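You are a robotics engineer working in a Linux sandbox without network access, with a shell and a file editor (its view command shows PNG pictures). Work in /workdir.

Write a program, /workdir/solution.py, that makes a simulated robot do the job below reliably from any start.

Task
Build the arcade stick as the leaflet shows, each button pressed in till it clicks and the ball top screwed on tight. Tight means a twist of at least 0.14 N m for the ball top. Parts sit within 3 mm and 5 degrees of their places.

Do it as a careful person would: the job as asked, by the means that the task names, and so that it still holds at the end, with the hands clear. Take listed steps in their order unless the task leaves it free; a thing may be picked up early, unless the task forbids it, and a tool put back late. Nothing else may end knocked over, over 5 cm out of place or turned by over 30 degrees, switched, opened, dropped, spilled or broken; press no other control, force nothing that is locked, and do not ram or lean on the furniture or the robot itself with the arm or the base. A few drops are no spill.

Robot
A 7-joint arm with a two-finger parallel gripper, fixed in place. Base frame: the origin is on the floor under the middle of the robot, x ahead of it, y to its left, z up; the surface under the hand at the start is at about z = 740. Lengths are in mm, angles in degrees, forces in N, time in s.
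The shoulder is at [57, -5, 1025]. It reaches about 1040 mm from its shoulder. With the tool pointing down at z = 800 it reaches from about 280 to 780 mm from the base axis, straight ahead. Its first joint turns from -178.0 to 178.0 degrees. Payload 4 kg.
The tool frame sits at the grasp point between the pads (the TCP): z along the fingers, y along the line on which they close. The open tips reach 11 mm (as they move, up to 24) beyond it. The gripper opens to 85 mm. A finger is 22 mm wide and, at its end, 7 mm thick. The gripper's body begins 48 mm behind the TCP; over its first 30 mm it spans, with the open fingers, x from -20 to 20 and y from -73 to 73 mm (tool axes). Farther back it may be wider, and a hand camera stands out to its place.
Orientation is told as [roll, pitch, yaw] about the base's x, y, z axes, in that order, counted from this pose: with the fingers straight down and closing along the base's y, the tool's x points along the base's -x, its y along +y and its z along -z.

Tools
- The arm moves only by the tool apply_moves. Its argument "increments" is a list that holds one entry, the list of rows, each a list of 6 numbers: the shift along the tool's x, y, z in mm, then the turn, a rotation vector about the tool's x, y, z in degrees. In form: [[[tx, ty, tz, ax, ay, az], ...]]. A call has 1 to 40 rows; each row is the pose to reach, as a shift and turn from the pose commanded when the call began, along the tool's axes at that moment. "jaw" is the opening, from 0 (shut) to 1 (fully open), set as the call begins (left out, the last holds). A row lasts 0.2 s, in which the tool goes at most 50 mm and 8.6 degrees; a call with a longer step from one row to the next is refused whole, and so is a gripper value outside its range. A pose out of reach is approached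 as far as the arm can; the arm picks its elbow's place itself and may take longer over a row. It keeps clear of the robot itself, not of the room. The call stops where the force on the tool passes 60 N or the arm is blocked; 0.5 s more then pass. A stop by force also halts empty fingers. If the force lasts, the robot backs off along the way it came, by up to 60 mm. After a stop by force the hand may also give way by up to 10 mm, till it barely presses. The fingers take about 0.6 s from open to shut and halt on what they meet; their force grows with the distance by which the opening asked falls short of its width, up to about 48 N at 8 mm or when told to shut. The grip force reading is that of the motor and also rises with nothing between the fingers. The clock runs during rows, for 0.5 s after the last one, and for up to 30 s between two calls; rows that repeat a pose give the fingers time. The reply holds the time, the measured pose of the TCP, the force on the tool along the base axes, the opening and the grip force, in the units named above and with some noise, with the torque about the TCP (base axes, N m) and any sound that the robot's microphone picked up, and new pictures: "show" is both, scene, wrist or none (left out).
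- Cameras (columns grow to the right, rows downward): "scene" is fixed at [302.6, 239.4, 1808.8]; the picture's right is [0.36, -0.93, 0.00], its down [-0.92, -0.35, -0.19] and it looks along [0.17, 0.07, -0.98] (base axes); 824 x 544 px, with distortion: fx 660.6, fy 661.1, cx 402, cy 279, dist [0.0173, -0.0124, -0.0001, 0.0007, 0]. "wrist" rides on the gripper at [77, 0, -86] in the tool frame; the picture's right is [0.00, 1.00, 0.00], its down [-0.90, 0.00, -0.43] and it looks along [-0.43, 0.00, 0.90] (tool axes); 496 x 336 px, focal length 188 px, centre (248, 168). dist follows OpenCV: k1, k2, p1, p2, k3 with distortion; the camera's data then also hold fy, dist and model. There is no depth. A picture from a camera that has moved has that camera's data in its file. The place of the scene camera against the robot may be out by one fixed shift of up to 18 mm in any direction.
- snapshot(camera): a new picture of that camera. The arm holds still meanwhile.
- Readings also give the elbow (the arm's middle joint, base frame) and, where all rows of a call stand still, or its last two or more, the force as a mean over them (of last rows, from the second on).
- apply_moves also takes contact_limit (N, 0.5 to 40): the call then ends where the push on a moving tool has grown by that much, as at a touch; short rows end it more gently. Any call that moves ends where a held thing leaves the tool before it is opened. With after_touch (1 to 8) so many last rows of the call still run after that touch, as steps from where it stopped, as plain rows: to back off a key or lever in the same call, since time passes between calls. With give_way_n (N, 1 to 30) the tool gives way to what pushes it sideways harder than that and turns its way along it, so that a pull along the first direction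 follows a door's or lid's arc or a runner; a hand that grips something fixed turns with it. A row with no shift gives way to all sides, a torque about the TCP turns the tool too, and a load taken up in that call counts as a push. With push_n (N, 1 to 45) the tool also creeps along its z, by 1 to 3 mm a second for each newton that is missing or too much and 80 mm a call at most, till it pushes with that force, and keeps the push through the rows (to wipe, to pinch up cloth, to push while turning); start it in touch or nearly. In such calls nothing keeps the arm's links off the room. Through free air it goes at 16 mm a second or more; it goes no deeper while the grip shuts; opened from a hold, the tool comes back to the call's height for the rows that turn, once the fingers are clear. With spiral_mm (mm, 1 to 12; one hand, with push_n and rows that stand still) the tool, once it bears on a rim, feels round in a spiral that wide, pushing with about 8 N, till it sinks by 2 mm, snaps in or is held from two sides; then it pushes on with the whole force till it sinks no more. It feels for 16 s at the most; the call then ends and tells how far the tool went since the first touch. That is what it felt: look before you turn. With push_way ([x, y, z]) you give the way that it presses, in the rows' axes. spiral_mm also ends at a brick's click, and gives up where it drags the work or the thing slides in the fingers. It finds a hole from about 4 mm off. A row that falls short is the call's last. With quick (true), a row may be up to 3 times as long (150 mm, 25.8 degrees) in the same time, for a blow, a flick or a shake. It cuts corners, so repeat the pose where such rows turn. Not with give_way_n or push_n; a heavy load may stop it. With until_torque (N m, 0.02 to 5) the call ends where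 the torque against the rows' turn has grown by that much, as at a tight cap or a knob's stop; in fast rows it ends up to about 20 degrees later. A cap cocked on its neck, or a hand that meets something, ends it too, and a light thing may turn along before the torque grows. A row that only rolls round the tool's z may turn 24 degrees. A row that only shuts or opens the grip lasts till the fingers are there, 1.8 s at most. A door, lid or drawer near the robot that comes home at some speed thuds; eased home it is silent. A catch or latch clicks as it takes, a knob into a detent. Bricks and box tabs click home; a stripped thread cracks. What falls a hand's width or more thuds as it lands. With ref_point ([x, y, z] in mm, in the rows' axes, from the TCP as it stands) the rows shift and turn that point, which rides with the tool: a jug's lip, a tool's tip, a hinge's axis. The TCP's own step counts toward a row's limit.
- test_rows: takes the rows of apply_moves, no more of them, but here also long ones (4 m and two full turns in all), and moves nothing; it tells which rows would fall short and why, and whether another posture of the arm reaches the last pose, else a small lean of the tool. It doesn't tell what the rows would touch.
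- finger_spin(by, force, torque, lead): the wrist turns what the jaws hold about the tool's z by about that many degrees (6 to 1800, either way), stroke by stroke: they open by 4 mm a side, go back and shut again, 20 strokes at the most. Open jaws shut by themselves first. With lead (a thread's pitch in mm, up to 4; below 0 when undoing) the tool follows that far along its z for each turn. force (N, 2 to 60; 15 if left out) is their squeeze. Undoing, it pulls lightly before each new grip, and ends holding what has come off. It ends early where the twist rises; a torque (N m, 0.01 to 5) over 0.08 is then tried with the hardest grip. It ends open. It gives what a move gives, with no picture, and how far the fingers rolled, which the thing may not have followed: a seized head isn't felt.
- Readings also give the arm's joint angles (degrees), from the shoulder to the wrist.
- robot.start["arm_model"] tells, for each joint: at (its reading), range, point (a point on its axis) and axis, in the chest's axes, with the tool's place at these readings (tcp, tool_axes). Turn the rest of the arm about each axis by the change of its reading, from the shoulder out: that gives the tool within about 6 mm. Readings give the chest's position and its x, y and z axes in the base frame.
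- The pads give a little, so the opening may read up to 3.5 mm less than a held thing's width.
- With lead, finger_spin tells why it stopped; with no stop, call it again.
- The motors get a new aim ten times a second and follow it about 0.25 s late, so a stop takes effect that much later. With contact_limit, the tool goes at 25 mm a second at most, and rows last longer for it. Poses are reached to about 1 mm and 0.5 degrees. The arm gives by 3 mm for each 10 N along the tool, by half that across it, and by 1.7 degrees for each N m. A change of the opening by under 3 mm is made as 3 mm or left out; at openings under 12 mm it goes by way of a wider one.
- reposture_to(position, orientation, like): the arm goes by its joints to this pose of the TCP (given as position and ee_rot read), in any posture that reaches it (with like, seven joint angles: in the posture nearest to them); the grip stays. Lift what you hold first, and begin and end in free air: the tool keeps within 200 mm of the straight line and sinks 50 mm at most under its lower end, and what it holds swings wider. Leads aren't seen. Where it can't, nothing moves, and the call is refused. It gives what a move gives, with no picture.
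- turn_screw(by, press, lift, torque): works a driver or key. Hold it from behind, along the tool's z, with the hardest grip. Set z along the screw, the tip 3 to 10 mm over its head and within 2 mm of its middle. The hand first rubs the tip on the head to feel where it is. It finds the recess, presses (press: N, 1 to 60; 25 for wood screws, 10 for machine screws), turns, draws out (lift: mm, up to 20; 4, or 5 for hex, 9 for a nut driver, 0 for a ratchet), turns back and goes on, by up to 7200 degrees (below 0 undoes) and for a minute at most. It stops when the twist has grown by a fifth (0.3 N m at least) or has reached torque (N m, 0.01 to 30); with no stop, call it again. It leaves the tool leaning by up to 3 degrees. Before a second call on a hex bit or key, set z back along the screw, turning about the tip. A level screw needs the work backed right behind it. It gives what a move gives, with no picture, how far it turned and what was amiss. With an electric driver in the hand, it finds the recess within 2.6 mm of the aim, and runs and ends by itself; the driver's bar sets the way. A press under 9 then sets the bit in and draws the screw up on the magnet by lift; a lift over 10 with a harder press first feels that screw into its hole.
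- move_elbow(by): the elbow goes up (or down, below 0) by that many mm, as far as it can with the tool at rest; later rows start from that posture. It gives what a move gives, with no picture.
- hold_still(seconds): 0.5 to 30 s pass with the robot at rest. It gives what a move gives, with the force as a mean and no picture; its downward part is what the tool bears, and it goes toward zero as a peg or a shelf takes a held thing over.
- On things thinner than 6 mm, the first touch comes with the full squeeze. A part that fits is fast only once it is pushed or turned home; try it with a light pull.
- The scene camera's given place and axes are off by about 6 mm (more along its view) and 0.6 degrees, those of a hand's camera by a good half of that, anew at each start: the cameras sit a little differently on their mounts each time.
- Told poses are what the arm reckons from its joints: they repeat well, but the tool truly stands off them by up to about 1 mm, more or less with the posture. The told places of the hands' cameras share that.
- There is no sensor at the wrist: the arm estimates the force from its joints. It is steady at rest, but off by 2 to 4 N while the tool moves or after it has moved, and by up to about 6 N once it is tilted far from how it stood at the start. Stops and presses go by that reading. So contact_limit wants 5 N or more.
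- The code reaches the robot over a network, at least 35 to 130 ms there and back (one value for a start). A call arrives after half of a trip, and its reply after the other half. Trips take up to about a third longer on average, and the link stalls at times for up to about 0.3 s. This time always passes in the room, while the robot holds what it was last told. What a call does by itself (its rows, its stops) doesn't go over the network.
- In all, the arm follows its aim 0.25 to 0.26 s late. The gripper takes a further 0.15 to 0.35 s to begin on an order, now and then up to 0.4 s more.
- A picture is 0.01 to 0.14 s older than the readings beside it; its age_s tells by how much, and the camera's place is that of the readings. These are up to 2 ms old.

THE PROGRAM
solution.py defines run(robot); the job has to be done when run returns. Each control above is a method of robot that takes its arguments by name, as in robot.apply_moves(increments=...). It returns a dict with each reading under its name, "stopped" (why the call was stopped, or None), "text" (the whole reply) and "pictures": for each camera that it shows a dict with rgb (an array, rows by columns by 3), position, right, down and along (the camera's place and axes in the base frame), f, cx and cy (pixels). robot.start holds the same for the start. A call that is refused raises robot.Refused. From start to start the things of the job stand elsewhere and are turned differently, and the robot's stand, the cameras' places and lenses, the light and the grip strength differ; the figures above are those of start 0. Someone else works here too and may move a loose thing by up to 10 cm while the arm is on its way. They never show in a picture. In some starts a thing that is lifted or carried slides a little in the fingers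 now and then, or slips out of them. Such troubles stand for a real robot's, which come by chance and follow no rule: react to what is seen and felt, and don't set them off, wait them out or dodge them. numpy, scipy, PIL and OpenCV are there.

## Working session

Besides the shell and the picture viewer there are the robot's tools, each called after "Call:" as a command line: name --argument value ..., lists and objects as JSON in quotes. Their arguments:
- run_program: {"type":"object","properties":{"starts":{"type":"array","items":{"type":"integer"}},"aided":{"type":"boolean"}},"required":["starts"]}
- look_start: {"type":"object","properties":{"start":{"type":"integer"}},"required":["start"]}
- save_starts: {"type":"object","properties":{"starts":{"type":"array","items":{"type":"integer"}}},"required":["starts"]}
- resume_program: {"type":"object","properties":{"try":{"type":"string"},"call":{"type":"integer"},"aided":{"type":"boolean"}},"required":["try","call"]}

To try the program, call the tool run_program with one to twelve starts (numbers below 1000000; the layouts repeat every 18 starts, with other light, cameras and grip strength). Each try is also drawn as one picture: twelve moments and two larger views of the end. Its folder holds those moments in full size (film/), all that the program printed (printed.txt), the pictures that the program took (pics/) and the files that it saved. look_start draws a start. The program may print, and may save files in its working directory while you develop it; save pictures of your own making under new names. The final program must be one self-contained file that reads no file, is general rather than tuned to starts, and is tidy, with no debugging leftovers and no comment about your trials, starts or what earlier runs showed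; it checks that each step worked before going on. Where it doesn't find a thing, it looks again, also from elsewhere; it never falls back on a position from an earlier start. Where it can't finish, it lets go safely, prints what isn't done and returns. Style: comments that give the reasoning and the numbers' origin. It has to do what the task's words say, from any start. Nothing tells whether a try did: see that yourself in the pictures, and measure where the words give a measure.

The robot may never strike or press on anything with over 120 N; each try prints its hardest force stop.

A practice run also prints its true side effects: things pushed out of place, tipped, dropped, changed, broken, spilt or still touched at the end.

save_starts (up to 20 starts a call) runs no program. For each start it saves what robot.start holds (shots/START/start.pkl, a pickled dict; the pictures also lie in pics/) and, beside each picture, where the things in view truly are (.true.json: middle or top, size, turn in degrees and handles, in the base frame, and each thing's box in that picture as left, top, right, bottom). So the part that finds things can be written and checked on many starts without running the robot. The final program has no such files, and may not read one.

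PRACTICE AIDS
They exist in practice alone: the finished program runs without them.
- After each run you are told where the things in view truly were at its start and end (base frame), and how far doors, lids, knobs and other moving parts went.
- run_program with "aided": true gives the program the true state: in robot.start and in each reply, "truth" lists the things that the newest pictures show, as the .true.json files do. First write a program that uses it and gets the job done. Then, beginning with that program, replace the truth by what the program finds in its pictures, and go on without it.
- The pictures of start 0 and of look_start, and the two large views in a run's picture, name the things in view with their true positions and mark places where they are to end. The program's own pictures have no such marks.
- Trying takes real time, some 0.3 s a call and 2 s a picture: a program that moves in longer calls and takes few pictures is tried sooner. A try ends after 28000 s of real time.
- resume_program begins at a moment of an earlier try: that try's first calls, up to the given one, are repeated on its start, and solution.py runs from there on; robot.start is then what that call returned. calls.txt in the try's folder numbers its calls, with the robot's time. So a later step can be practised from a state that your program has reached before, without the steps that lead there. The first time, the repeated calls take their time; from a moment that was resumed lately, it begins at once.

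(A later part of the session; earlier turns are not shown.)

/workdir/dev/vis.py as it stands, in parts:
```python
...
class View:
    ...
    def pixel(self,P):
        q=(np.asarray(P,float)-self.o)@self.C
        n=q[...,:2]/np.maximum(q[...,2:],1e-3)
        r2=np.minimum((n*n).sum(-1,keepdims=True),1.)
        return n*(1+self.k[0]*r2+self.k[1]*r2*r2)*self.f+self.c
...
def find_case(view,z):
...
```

View /workdir/dev/s.png

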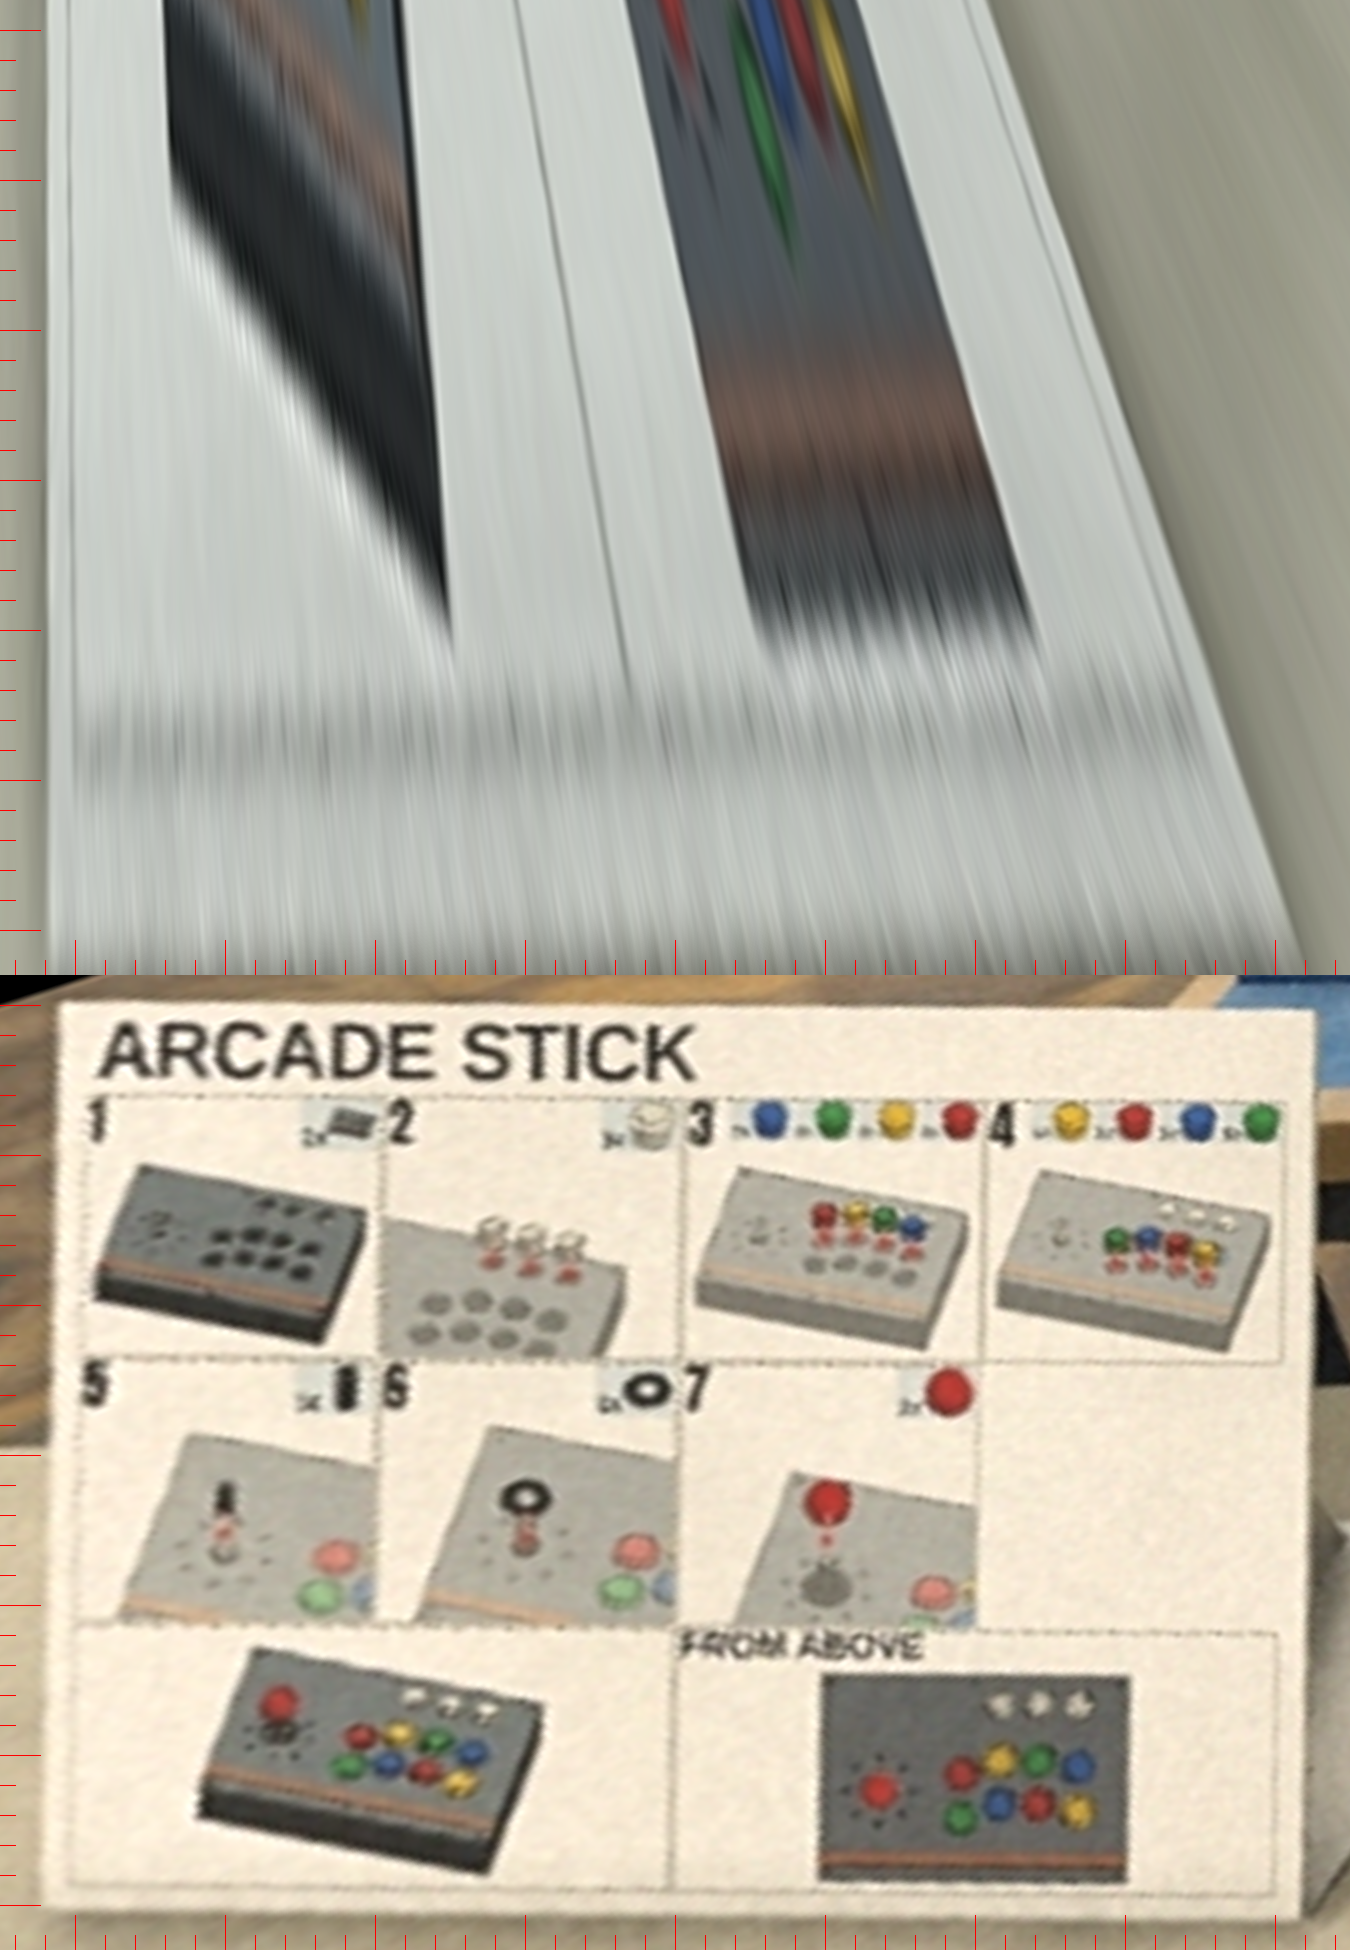

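```bash
cd /workdir; ls runs/004_start11/film | head -20; cat > dev/t.py <<'E'
import sys,pickle,json,time; sys.path.insert(0,'dev')
from vis import *
out=[]
for i in (14,8,11,4,12,7):
    s=pickle.load(open(f'shots/{i}/start.pkl','rb')); t=json.load(open(f'shots/{i}/pics/000_scene.true.json'))['things'][0]
    v=View(s['pictures']['scene']); c=find_case(v,792)[0]; v.o=v.o+np.r_[np.array(t['centre'][:2])-c[:2],0]
    p=np.array(s['position']); R=np.diag([-1.,1,-1]); m=v.pixel(p+[0,0,80]).astype(int)-100; K=3
    im=cv2.resize(np.pad(v.rgb,((200,200),(200,200),(0,0)))[m[1]+200:m[1]+400,m[0]+200:m[0]+400,::-1],None,fx=K,fy=K,interpolation=cv2.INTER_CUBIC)
    im=(255*(np.clip(im,0,255)/255.)**.55).astype(np.uint8)
    for q,col in (([0,0,0],(0,0,255)),([77,0,-86],(0,255,0)),([0,0,-142],(255,0,0)),([-60,0,-110],(0,255,255)),([0,0,-48],(255,0,255))):
        cv2.circle(im,tuple(((v.pixel(p+R@q)-m)*K).astype(int).tolist()),4,col,-1)
    out.append(im)
cv2.imwrite('dev/s.png',np.vstack([np.hstack(out[:3]),np.hstack(out[3:])]))
E
python3 dev/t.py
```

```text
00_0s.png
01_6s.png
02_6s.png
03_11s.png
04_17s.png
05_17s.png
06_22s.png
07_22s.png
08_31s.png
09_37s.png
10_37s.png
11_39s.png
```

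View /workdir/dev/s.png

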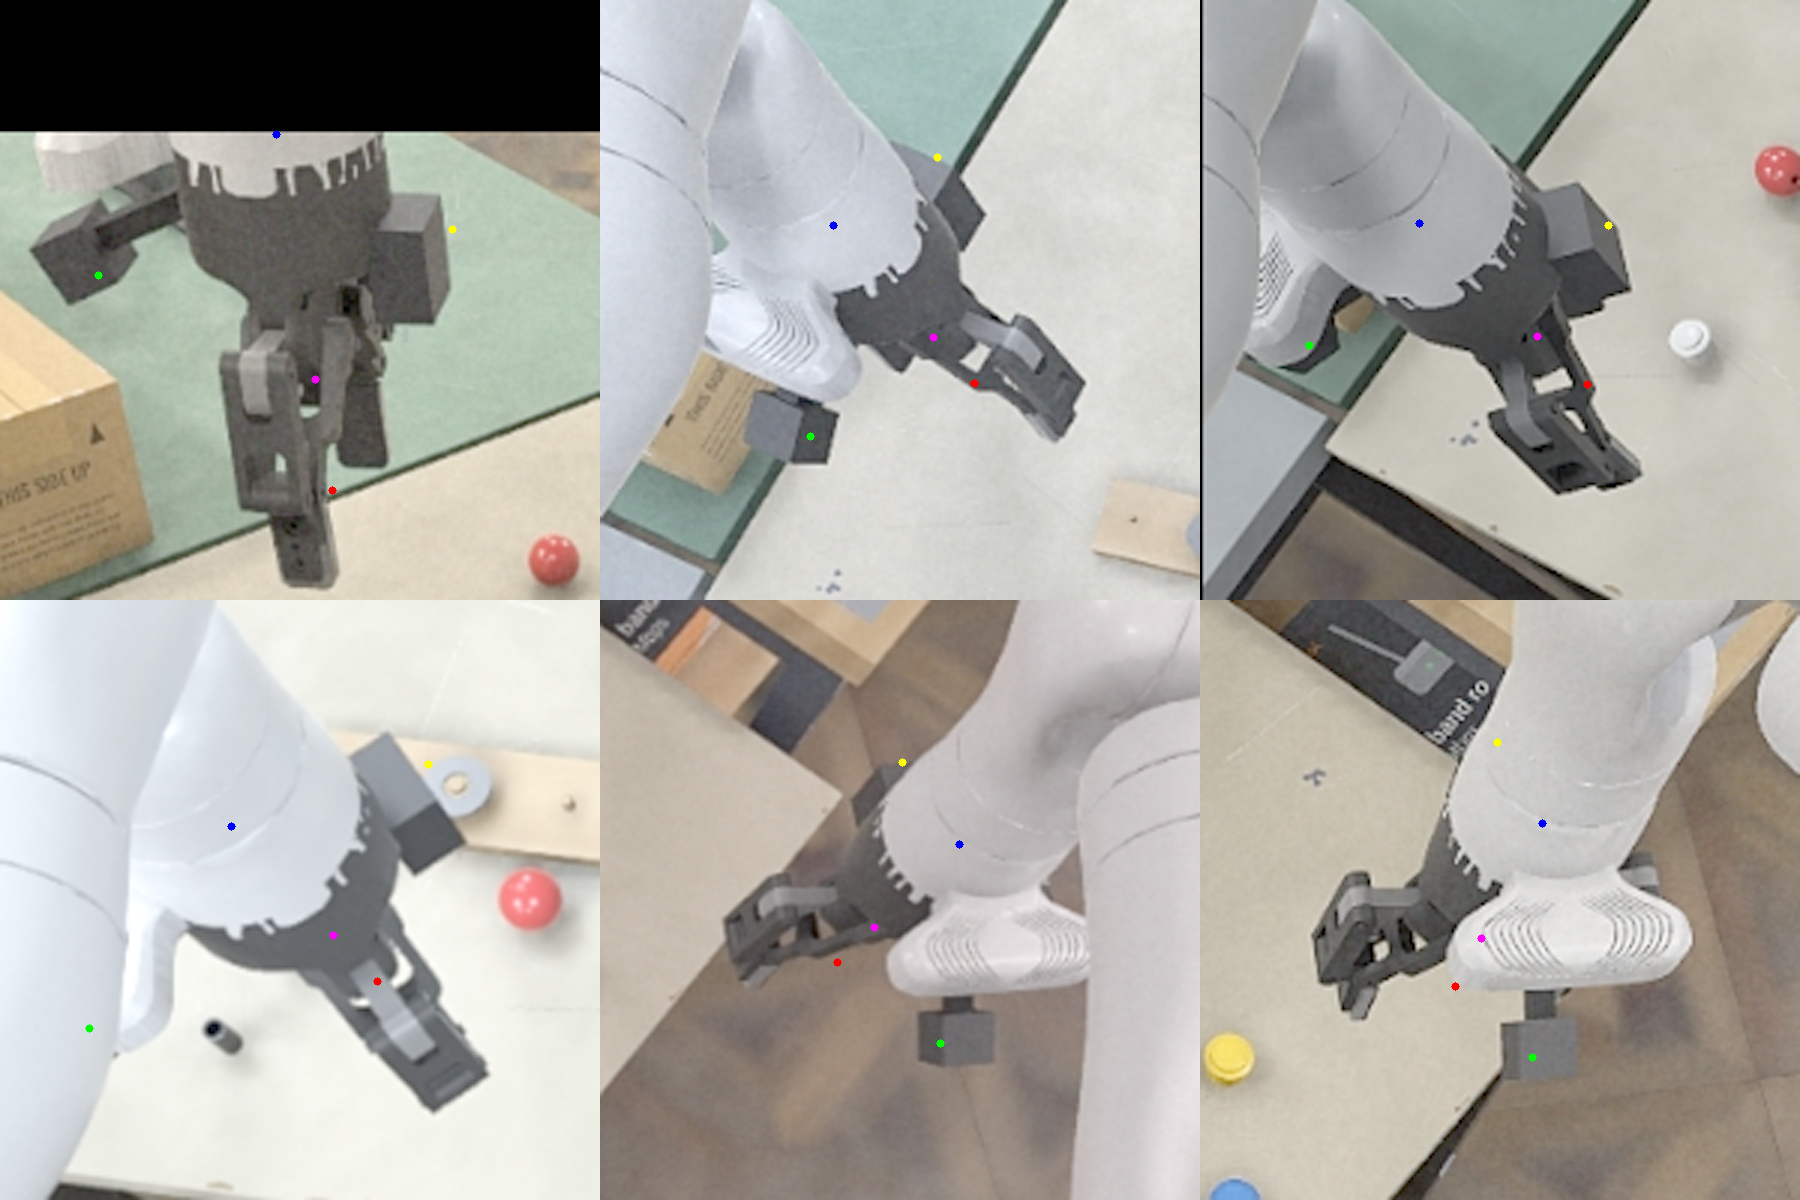

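```bash
cd /workdir && ls -la . dev runs && cat dev/vis.py
```

```text
.:
total 40
drwxr-xr-x  7 agent agent 4096 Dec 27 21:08 .
drwxr-xr-x 22 root  root  4096 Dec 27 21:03 ..
drwxr-xr-x  2 agent agent 4096 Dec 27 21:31 dev
drwxr-xr-x  2 agent agent 4096 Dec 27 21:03 pics
drwxr-xr-x  8 agent agent 4096 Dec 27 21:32 runs
drwxr-xr-x 20 agent agent 4096 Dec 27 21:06 shots
-rw-r--r--  1 agent agent 9310 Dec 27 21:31 solution.py
drwxr-xr-x  3 agent agent 4096 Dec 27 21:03 start0

dev:
total 37520
drwxr-xr-x 2 agent agent     4096 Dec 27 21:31 .
drwxr-xr-x 7 agent agent     4096 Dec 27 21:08 ..
-rw-r--r-- 1 agent agent     3081 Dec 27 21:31 arm0.py
-rw-r--r-- 1 agent agent     1646 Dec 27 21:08 base.py
-rw-r--r-- 1 agent agent     1196 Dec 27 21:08 e1.py
-rw-r--r-- 1 agent agent     1531 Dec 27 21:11 e2.py
-rw-r--r-- 1 agent agent     2995 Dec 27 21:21 e3.py
-rw-r--r-- 1 agent agent     1321 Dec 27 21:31 e4.py
-rw-r--r-- 1 agent agent     3361 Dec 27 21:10 geo.py
-rw-r--r-- 1 agent agent  3203938 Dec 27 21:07 l.png
-rw-r--r-- 1 agent agent  3693329 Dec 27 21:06 m0.png
-rw-r--r-- 1 agent agent  4112363 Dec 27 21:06 m12.png
-rw-r--r-- 1 agent agent  4061522 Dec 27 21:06 m6.png
-rw-r--r-- 1 agent agent      607 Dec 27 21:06 mont.py
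-rw-r--r-- 1 agent agent 21152540 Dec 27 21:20 panel.npy
-rw-r--r-- 1 agent agent  2126366 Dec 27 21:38 s.png
-rw-r--r-- 1 agent agent      557 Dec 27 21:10 sheet.py
-rw-r--r-- 1 agent agent      958 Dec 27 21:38 t.py
-rw-r--r-- 1 agent agent     4908 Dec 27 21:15 vis.py

runs:
total 32
drwxr-xr-x 8 agent agent 4096 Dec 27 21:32 .
drwxr-xr-x 7 agent agent 4096 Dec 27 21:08 ..
drwxr-xr-x 3 agent agent 4096 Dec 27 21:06 002_start1
drwxr-xr-x 4 agent agent 4096 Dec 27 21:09 003_start0
drwxr-xr-x 4 agent agent 4096 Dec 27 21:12 004_start11
drwxr-xr-x 4 agent agent 4096 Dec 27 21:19 005_start0
drwxr-xr-x 4 agent agent 4096 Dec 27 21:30 006_start0
drwxr-xr-x 4 agent agent 4096 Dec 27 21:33 007_start11
import numpy as np, cv2
from scipy import ndimage as ndi
from scipy.optimize import least_squares
from scipy.spatial.transform import Rotation as Rot
UP=np.array([0.,0.,1.])
HOLES=np.array([(25,72),(63,72),(101,72),(-12,4),(25,18),(63,18),(101,12),(-12,-38),(25,-24),(63,-24),(101,-30)],float)
HOLE_R=np.array([11.3]*3+[14.2]*8)
def spin(deg):
    c,s=np.cos(np.radians(deg)),np.sin(np.radians(deg))
    return np.array([[c,-s,0],[s,c,0],[0,0,1.]])
class View:
    def __init__(self,picture,mount=None):
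        self.rgb=picture['rgb'].astype(np.float32)
        axes=np.array([picture['right'],picture['down'],picture['along']],float).T
        u,_,vt=np.linalg.svd(axes)
        self.told=np.array(picture['position'],float),u@vt
        self.f=np.array([picture['f'],picture.get('fy',picture['f'])])
        self.c=np.array([picture['cx'],picture['cy']])-.5
        self.k=np.array(picture.get('dist',[0,0])[:2],float)
        self.remount(np.zeros(6) if mount is None else mount)
    def remount(self,m):
        o,C=self.told
        self.o,self.C=o+C@m[:3],C@Rot.from_rotvec(m[3:6],degrees=True).as_matrix()
    def pixel(self,P):
        q=(np.asarray(P,float)-self.o)@self.C
        n=q[...,:2]/np.maximum(q[...,2:],1e-3)
        r2=np.minimum((n*n).sum(-1,keepdims=True),1.)
        return n*(1+self.k[0]*r2+self.k[1]*r2*r2)*self.f+self.c
    def ray(self,uv):
        n=(np.asarray(uv,float)-self.c)/self.f
        r2=(n*n).sum(-1,keepdims=True)
        n=n/(1+self.k[0]*r2+self.k[1]*r2*r2)
        d=np.concatenate([n,np.ones_like(r2)],-1)@self.C.T
        return d/np.linalg.norm(d,axis=-1,keepdims=True)
    def on_plane(self,uv,z):
        d=self.ray(uv)
        return self.o+d*(z-self.o[2])/np.minimum(d[...,2:],-1e-3)
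def find_case(view,z):
    g=cv2.GaussianBlur(view.rgb.mean(2),(0,0),.7)
    bg=cv2.morphologyEx(g,cv2.MORPH_CLOSE,np.ones((45,45),np.uint8))
    n,lab,st,cen=cv2.connectedComponentsWithStats((g<.45*bg).astype(np.uint8),connectivity=4)
    pts=[]
    for i in range(1,n):
        if not 25<st[i,4]<2500: continue
        yy,xx=np.nonzero(lab==i); P=view.on_plane(np.c_[xx,yy],z)[:,:2]
        d=4*np.sqrt(np.maximum(np.linalg.eigvalsh(np.cov(P.T)),0))
        if 14<d[0] and d[1]<38: pts.append(P.mean(0))
    if len(pts)<6: return None
    p=np.array(pts)@[1,1j]; h=HOLES@[1,1j]; best=(0,None)
    for i in range(len(p)):
        for j in range(len(p)):
            for a,b in ((3,6),(7,10),(0,2),(4,6),(8,10),(0,8),(2,10)):
                k=(p[j]-p[i])/(h[b]-h[a])
                if abs(abs(k)-1)>.07: continue
                d=abs((p[i]+k*(h-h[a]))[:,None]-p); s=np.maximum(1-(d.min(1)/5)**2,0).sum()
                if s>best[0]: best=s,d
    if best[0]<6.5: return None
    d=best[1]; ok=d.min(1)<5; a,b=h[ok],p[d.argmin(1)[ok]]
    k=((b-b.mean())*np.conj(a-a.mean())).sum(); k/=abs(k); t=b.mean()-k*a.mean()
    return np.array([t.real,t.imag,z,np.degrees(np.angle(k))]),best[0]
def edges(img,p,n,span,floor=6):
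    s=np.arange(-span,span+.01,.25); q=p[:,None]+s[None,:,None]*n[:,None]
    v=cv2.remap(img,q[...,0].astype(np.float32),q[...,1].astype(np.float32),cv2.INTER_CUBIC,borderMode=cv2.BORDER_REPLICATE)
    dv=ndi.gaussian_filter1d(v,2,axis=1,order=1,mode='nearest')*4; k=dv[:,1:-1].argmax(1)+1; i=np.arange(len(k))
    a,b,c=dv[i,k-1],dv[i,k],dv[i,k+1]; off=.5*(a-c)/np.minimum(a-2*b+c,-1e-6)
    ok=(b>floor)&(abs(off)<.6)&(p>3).all(1)&(p<np.array(img.shape[::-1])-4).all(1)
    return p+(s[k]+off*.25)[:,None]*n,ok
def ring(n=36):
    a=np.linspace(0,2*np.pi,n,endpoint=False); return np.c_[np.cos(a),np.sin(a),0*a]
def calibrate(views,z,free=False):
    poses=[find_case(v,z) for v in views]
    case=[p[0] for p in poses if p][0]
    U=ring(); J=np.repeat(np.arange(11),36); N=np.tile(U,(11,1))
    def model(x):
        H=HOLES+x[12:].reshape(-1,2) if free else HOLES
        return np.c_[H,np.zeros(11)][J]+N*(HOLE_R[J]+np.where(J<3,x[10],x[11]))[:,None]
    x=np.r_[np.zeros(6),case,0,0,np.zeros(22 if free else 0)]
    for it,span in enumerate((4,3,2,2)):
        obs=[]
        for v,ps in zip(views,poses):
            if ps is None and it<2: continue
            v.remount(x[:6]); c=ps[0] if it==0 else x[6:10]
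            P=model(x)@spin(c[3]).T+c[:3]; T=np.cross(UP,N@spin(c[3]).T)
            p=v.pixel(P); t=v.pixel(P+.1*T)-p; n=np.c_[t[:,1],-t[:,0]]; n/=np.linalg.norm(n,axis=1)[:,None]
            n*=np.sign(((v.pixel(P+.1*N@spin(c[3]).T)-p)*n).sum(1))[:,None]
            e,ok=edges(v.rgb.mean(2),p,n,span); ok&=p[:,1]<188
            obs.append((v,ok,e[ok],n[ok]))
        def res(x):
            P=model(x)@spin(x[9]).T+x[6:9]; out=[x[:3]/6,x[3:6]/.6,[(x[8]-z)/5],x[12:]*1.]
            for v,ok,e,n in obs:
                v.remount(x[:6]); out.append(((v.pixel(P[ok])-e)*n).sum(1))
            return np.concatenate(out)
        s=least_squares(res,x,loss='soft_l1',f_scale=.3); x=s.x
    res(x)
    return x,np.median(abs(s.fun))
```

```bash
cd /workdir && cat dev/arm0.py && cat dev/e3.py && cat dev/e4.py && cat dev/sheet.py
```

```text
import pickle
np.set_printoptions(precision=2,suppress=True,linewidth=200)
R0=np.diag([-1.,1.,-1.]); SH=np.array([60.,0,1025.])
def rot_of(rpy): return Rot.from_euler('xyz',rpy,degrees=True).as_matrix()@R0
def tool(yaw,lean=0.): return spin(yaw)@R0@Rot.from_euler('y',lean,degrees=True).as_matrix()
def az(p): return np.degrees(np.arctan2(p[1],p[0]-60))
def tip(w): return 11+np.sqrt(57.5**2-(w/2-5.5)**2)-44
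def need(p,tw=0):
    for lean in range(0,60,2):
        if np.linalg.norm(np.array(p)-309.5*tool(az(p)+180+tw,lean)[:,2]-SH)<712: return lean
class Arm:
    def __init__(s,robot):
        s.r=robot; s.log=[]; s.mount=None; s.take(robot.start,'start'); s.sync()
    def sync(s): s.cp,s.cR=s.p.copy(),s.R.copy()
    def take(s,r,tag=''):
        s.last=r; s.p=np.array(r['position'],float); s.R=rot_of(r['ee_rot'])
        s.log.append({k:v for k,v in r.items()}|{'tag':tag,'mount':s.mount})
        return r
    def say(s,r,tag):
        known=('time_s','position','ee_rot','wrist_force','wrist_torque','gripper_width','grasp_force','joint angles','elbow','chest position','chest axes','text','pictures','truth','stopped','mean force',"joints allow a turn about the tool's z of")
        print(tag,'p',s.p,'err',s.p-s.cp,Rot.from_matrix(s.cR.T@s.R).as_rotvec(degrees=True),'F',r['wrist_force'],'w',r['gripper_width'],r['grasp_force'],r['stopped'],r['time_s'],{k:v for k,v in r.items() if k not in known} or '')
    def go(s,p=None,R=None,step=40.,tag='',hold=0,quiet=False,**kw):
        R=s.cR if R is None else R; p=s.cp if p is None else np.array(p,float)
        d=s.cR.T@(p-s.cp); w=Rot.from_matrix(s.cR.T@R).as_rotvec(degrees=True)
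        n=int(max(1,np.ceil(np.linalg.norm(d)/step),np.ceil(np.linalg.norm(w)/8.)))
        rows=[[*(d*k/n),*(w*k/n)] for k in range(1,n+1)]
        rows+=[rows[-1]]*hold
        rows=[[float(x) for x in r] for r in rows]
        r=s.take(s.r.apply_moves(increments=[rows],**kw),tag); s.cp,s.cR=p,R
        if tag or r['stopped']: s.say(r,tag)
        if r['stopped'] or 'push_n' in kw or np.linalg.norm(s.p-p)>15: s.sync()
        return r
    def look(s,p=None,R=None,tag='look',hold=2,**kw):
        return View(s.go(p,R,tag=tag,hold=hold,show='wrist',**kw)['pictures']['wrist'],s.mount)
    def up(s,z=890):
        if s.cp[2]<z: s.go([*s.cp[:2],z])
    def save(s): pickle.dump(s.log,open('log.pkl','wb'))
def begin(robot):
    a=Arm(robot); T={}
    for t in robot.start['truth']: T.setdefault(t['name'],[]).append(t)
    c=np.array(T['arcade stick case'][0]['centre']); A=az(c); cy=T['arcade stick case'][0]['yaw']
    a.take(robot.reposture_to(position=[60+430*np.cos(np.radians(A)),430*np.sin(np.radians(A)),1000.],orientation=[0,0,float(A-180)],like=[A,30,0,80,0,70,0])); a.sync()
    m=np.array([*c[:2],792])+spin(cy)@[45,15,0]; V=[]
    for tw,lean,dist in ((0,25,190),(-70,0,170),(0,0,150),(70,0,170),(0,-15,170)):
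        R=tool(az(m)+180+tw,lean)
        cam=m-dist*R@np.array([-.2,0,.98]); V.append(a.look(cam-R@[77,0,-86],R,tag='cal'))
    x,e=calibrate(V,792); print('cal',x,e); a.mount=x[:6]
    return a,T,x[6:10]
def run(robot):
    a,T,case=begin(robot)
    try:
        at=lambda x,y,z=0: case[:3]+spin(case[3])@[x,y,z]
        def D(p,z,tw=0,lean=0): return [p[0],p[1],z],tool(az(p)+180+tw,lean)
        for name,k,h,w in (('white button',2,0,27),('red button',0,3,33),('yellow button',1,4,33)):
            p=np.array(T[name][k]['centre'],float)
            a.go(*D(p,890),jaw=(w+16)/85)
            a.look([*p[:2],805],tag='over')
            z=740+19.5-5+tip(w)
            a.go([*p[:2],z],hold=2,tag='down')
            a.look(jaw=0.,hold=6,tag='shut')
            a.up(); H=at(*HOLES[h]); a.go(*D(H,890))
            z0=790+z-740
            if h==4: H=H+[1.5,1,0]
            a.look([*H[:2],z0+6],tag='hover')
            r=a.go([*H[:2],z0-9],step=1.,contact_limit=6,tag='insert')
            if r['stopped']: a.go(hold=4,push_n=10,spiral_mm=4,tag='spiral')
            a.look(tag='in')
            a.look(jaw=(w+6)/85,hold=5,tag='open')
            a.go([*H[:2],790+24+30]); a.look(jaw=0.,hold=5,tag='closed')
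            a.go([*H[:2],790+24+4],step=2.,contact_limit=6,tag='touchbtn')
            for f in (20,28,34,40,45):
                r=a.go(tag='press%d'%f,hold=5,push_n=f)
                if 'click' in r['text']: break
            a.go(hold=3,tag='still')
            a.go(a.cp+[0,0,40]); a.look(jaw=.6,hold=4,tag='after'); a.up()
        S=at(-92,-12)
        p=np.array(T['shaft sleeve'][0]['centre'],float)
        a.go(*D(p,890,70),jaw=28/85); a.look([*p[:2],805],tag='over')
        z=740+26-9+24.4; a.go([*p[:2],z],hold=2,tag='down'); a.look(jaw=0.,hold=6,tag='shut')
        a.up(); a.go(*D(S,890)); z0=828+z-740
        a.look([*S[:2],z0+5],tag='hover')
        r=a.go([*S[:2],z0-37],step=2.,contact_limit=6,tag='insert')
        if r['stopped']: a.go(hold=4,push_n=10,spiral_mm=3,tag='spiral')
        a.look(jaw=24/85,hold=5,tag='open'); a.up(870); a.look(jaw=.7,hold=4,tag='after'); a.up()
        p=np.array(T['dust washer'][0]['centre'],float)
        a.go(*D(p,890),jaw=54/85); a.look([*p[:2],805],tag='over')
        z=762-4+tip(37); a.go([*p[:2],z],hold=2,tag='down'); a.look(jaw=0.,hold=6,tag='shut')
        a.up(); a.go(*D(S,890)); z0=828+z-761
        a.look([*S[:2],z0+5],tag='hover')
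        r=a.go([*S[:2],z0-33],step=2.,contact_limit=6,tag='insert')
        a.look(jaw=48/85,hold=5,tag='open'); a.up(870); a.look(jaw=.7,hold=4,tag='after'); a.up()
        p=np.array(T['ball top'][0]['centre'],float)
        a.go(*D(p,870,0,6),jaw=54/85); a.look(*D(p,800,0,0),tag='over')
        z=756.5-9+tip(35); a.go([*p[:2],z],hold=2,tag='down'); a.look(jaw=0.,hold=6,tag='shut')
        a.up(820); a.go(*D(S+[0,80,0],890)); a.go(*D(S,890)); z0=828+z-740
        a.look([*S[:2],z0+5],tag='hover')
        r=a.go([*S[:2],z0-10],step=1.,contact_limit=6,tag='insert')
        a.look(tag='on')
        for i in range(3):
            r=a.take(robot.finger_spin(by=1800,force=20,torque=.2,lead=1.)); a.sync(); a.say(r,'spin'); a.look(tag='spun')
        a.up()
    finally: a.save()
def run(robot):
    a,T,case=begin(robot)
    try:
        at=lambda x,y,z=0: case[:3]+spin(case[3])@[x,y,z]
        def D(p,z,tw=0,lean=0): return [p[0],p[1],z],tool(az(p)+180+tw,lean)
        a.go(*D(at(-50,40),850),jaw=0.,hold=4)
        a.go(*D(at(-50,40),822)); a.go(*D(at(-50,40),805),step=1.,contact_limit=6,tag='touch'); a.go(hold=2,tag='rest')
        a.up(); q=at(-60,-135); a.go(*D(q,890)); a.go(*D(q,772)); a.go(*D(q,755),step=1.,contact_limit=6,tag='touch'); a.go(hold=2,tag='rest')
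        for w in (20,35,50):
            a.go(a.cp+[0,0,6]); a.go(jaw=w/85,hold=4); a.go(*D(q,750),step=1.,contact_limit=6,tag='touch'); a.go(hold=2,tag='rest')
        a.up()
        p=np.array(T['ball top'][0]['centre'],float)
        a.go(*D(p,880,0,20),jaw=1.)
        for tw,lean,back in ((0,20,0),(0,15,90),(-60,20,60),(60,20,60)):
            a.look(*D(p-spin(az(p))@[back,tw*1.2,0],825,tw,lean),tag='ball')
        a.up(880)
        for n,k in (('dust washer',0),('shaft sleeve',0),('white button',2),('red button',0)):
            p=np.array(T[n][k]['centre'],float)
            a.go(*D(p,880,0,10))
            a.look(*D(p,820,0,20),tag=n)
            if n!='dust washer': a.look(*D(p,820,0,-25),tag=n)
            else: a.look(*D(p-spin(az(p))@[40,0,0],800,0,-5),tag=n)
            a.up(880)
    finally: a.save()
import sys, cv2, numpy as np, os
out=sys.argv[1]; k=float(sys.argv[2]); cols=int(sys.argv[3]); fs=sys.argv[4:]
ims=[]
for f in fs:
    im=cv2.imread(f); im=cv2.resize(im,(int(496*k),int(496*k*im.shape[0]/im.shape[1])),interpolation=cv2.INTER_CUBIC)
    c=np.zeros((int(336*k),int(496*k),3),np.uint8); h=min(c.shape[0],im.shape[0]); c[:h]=im[:h]
    cv2.putText(c,os.path.basename(f)[:-4],(4,14),0,.5,(0,0,255),1); ims.append(c)
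while len(ims)%cols: ims.append(ims[0]*0)
cv2.imwrite(out,np.vstack([np.hstack(ims[i:i+cols]) for i in range(0,len(ims),cols)]))
```

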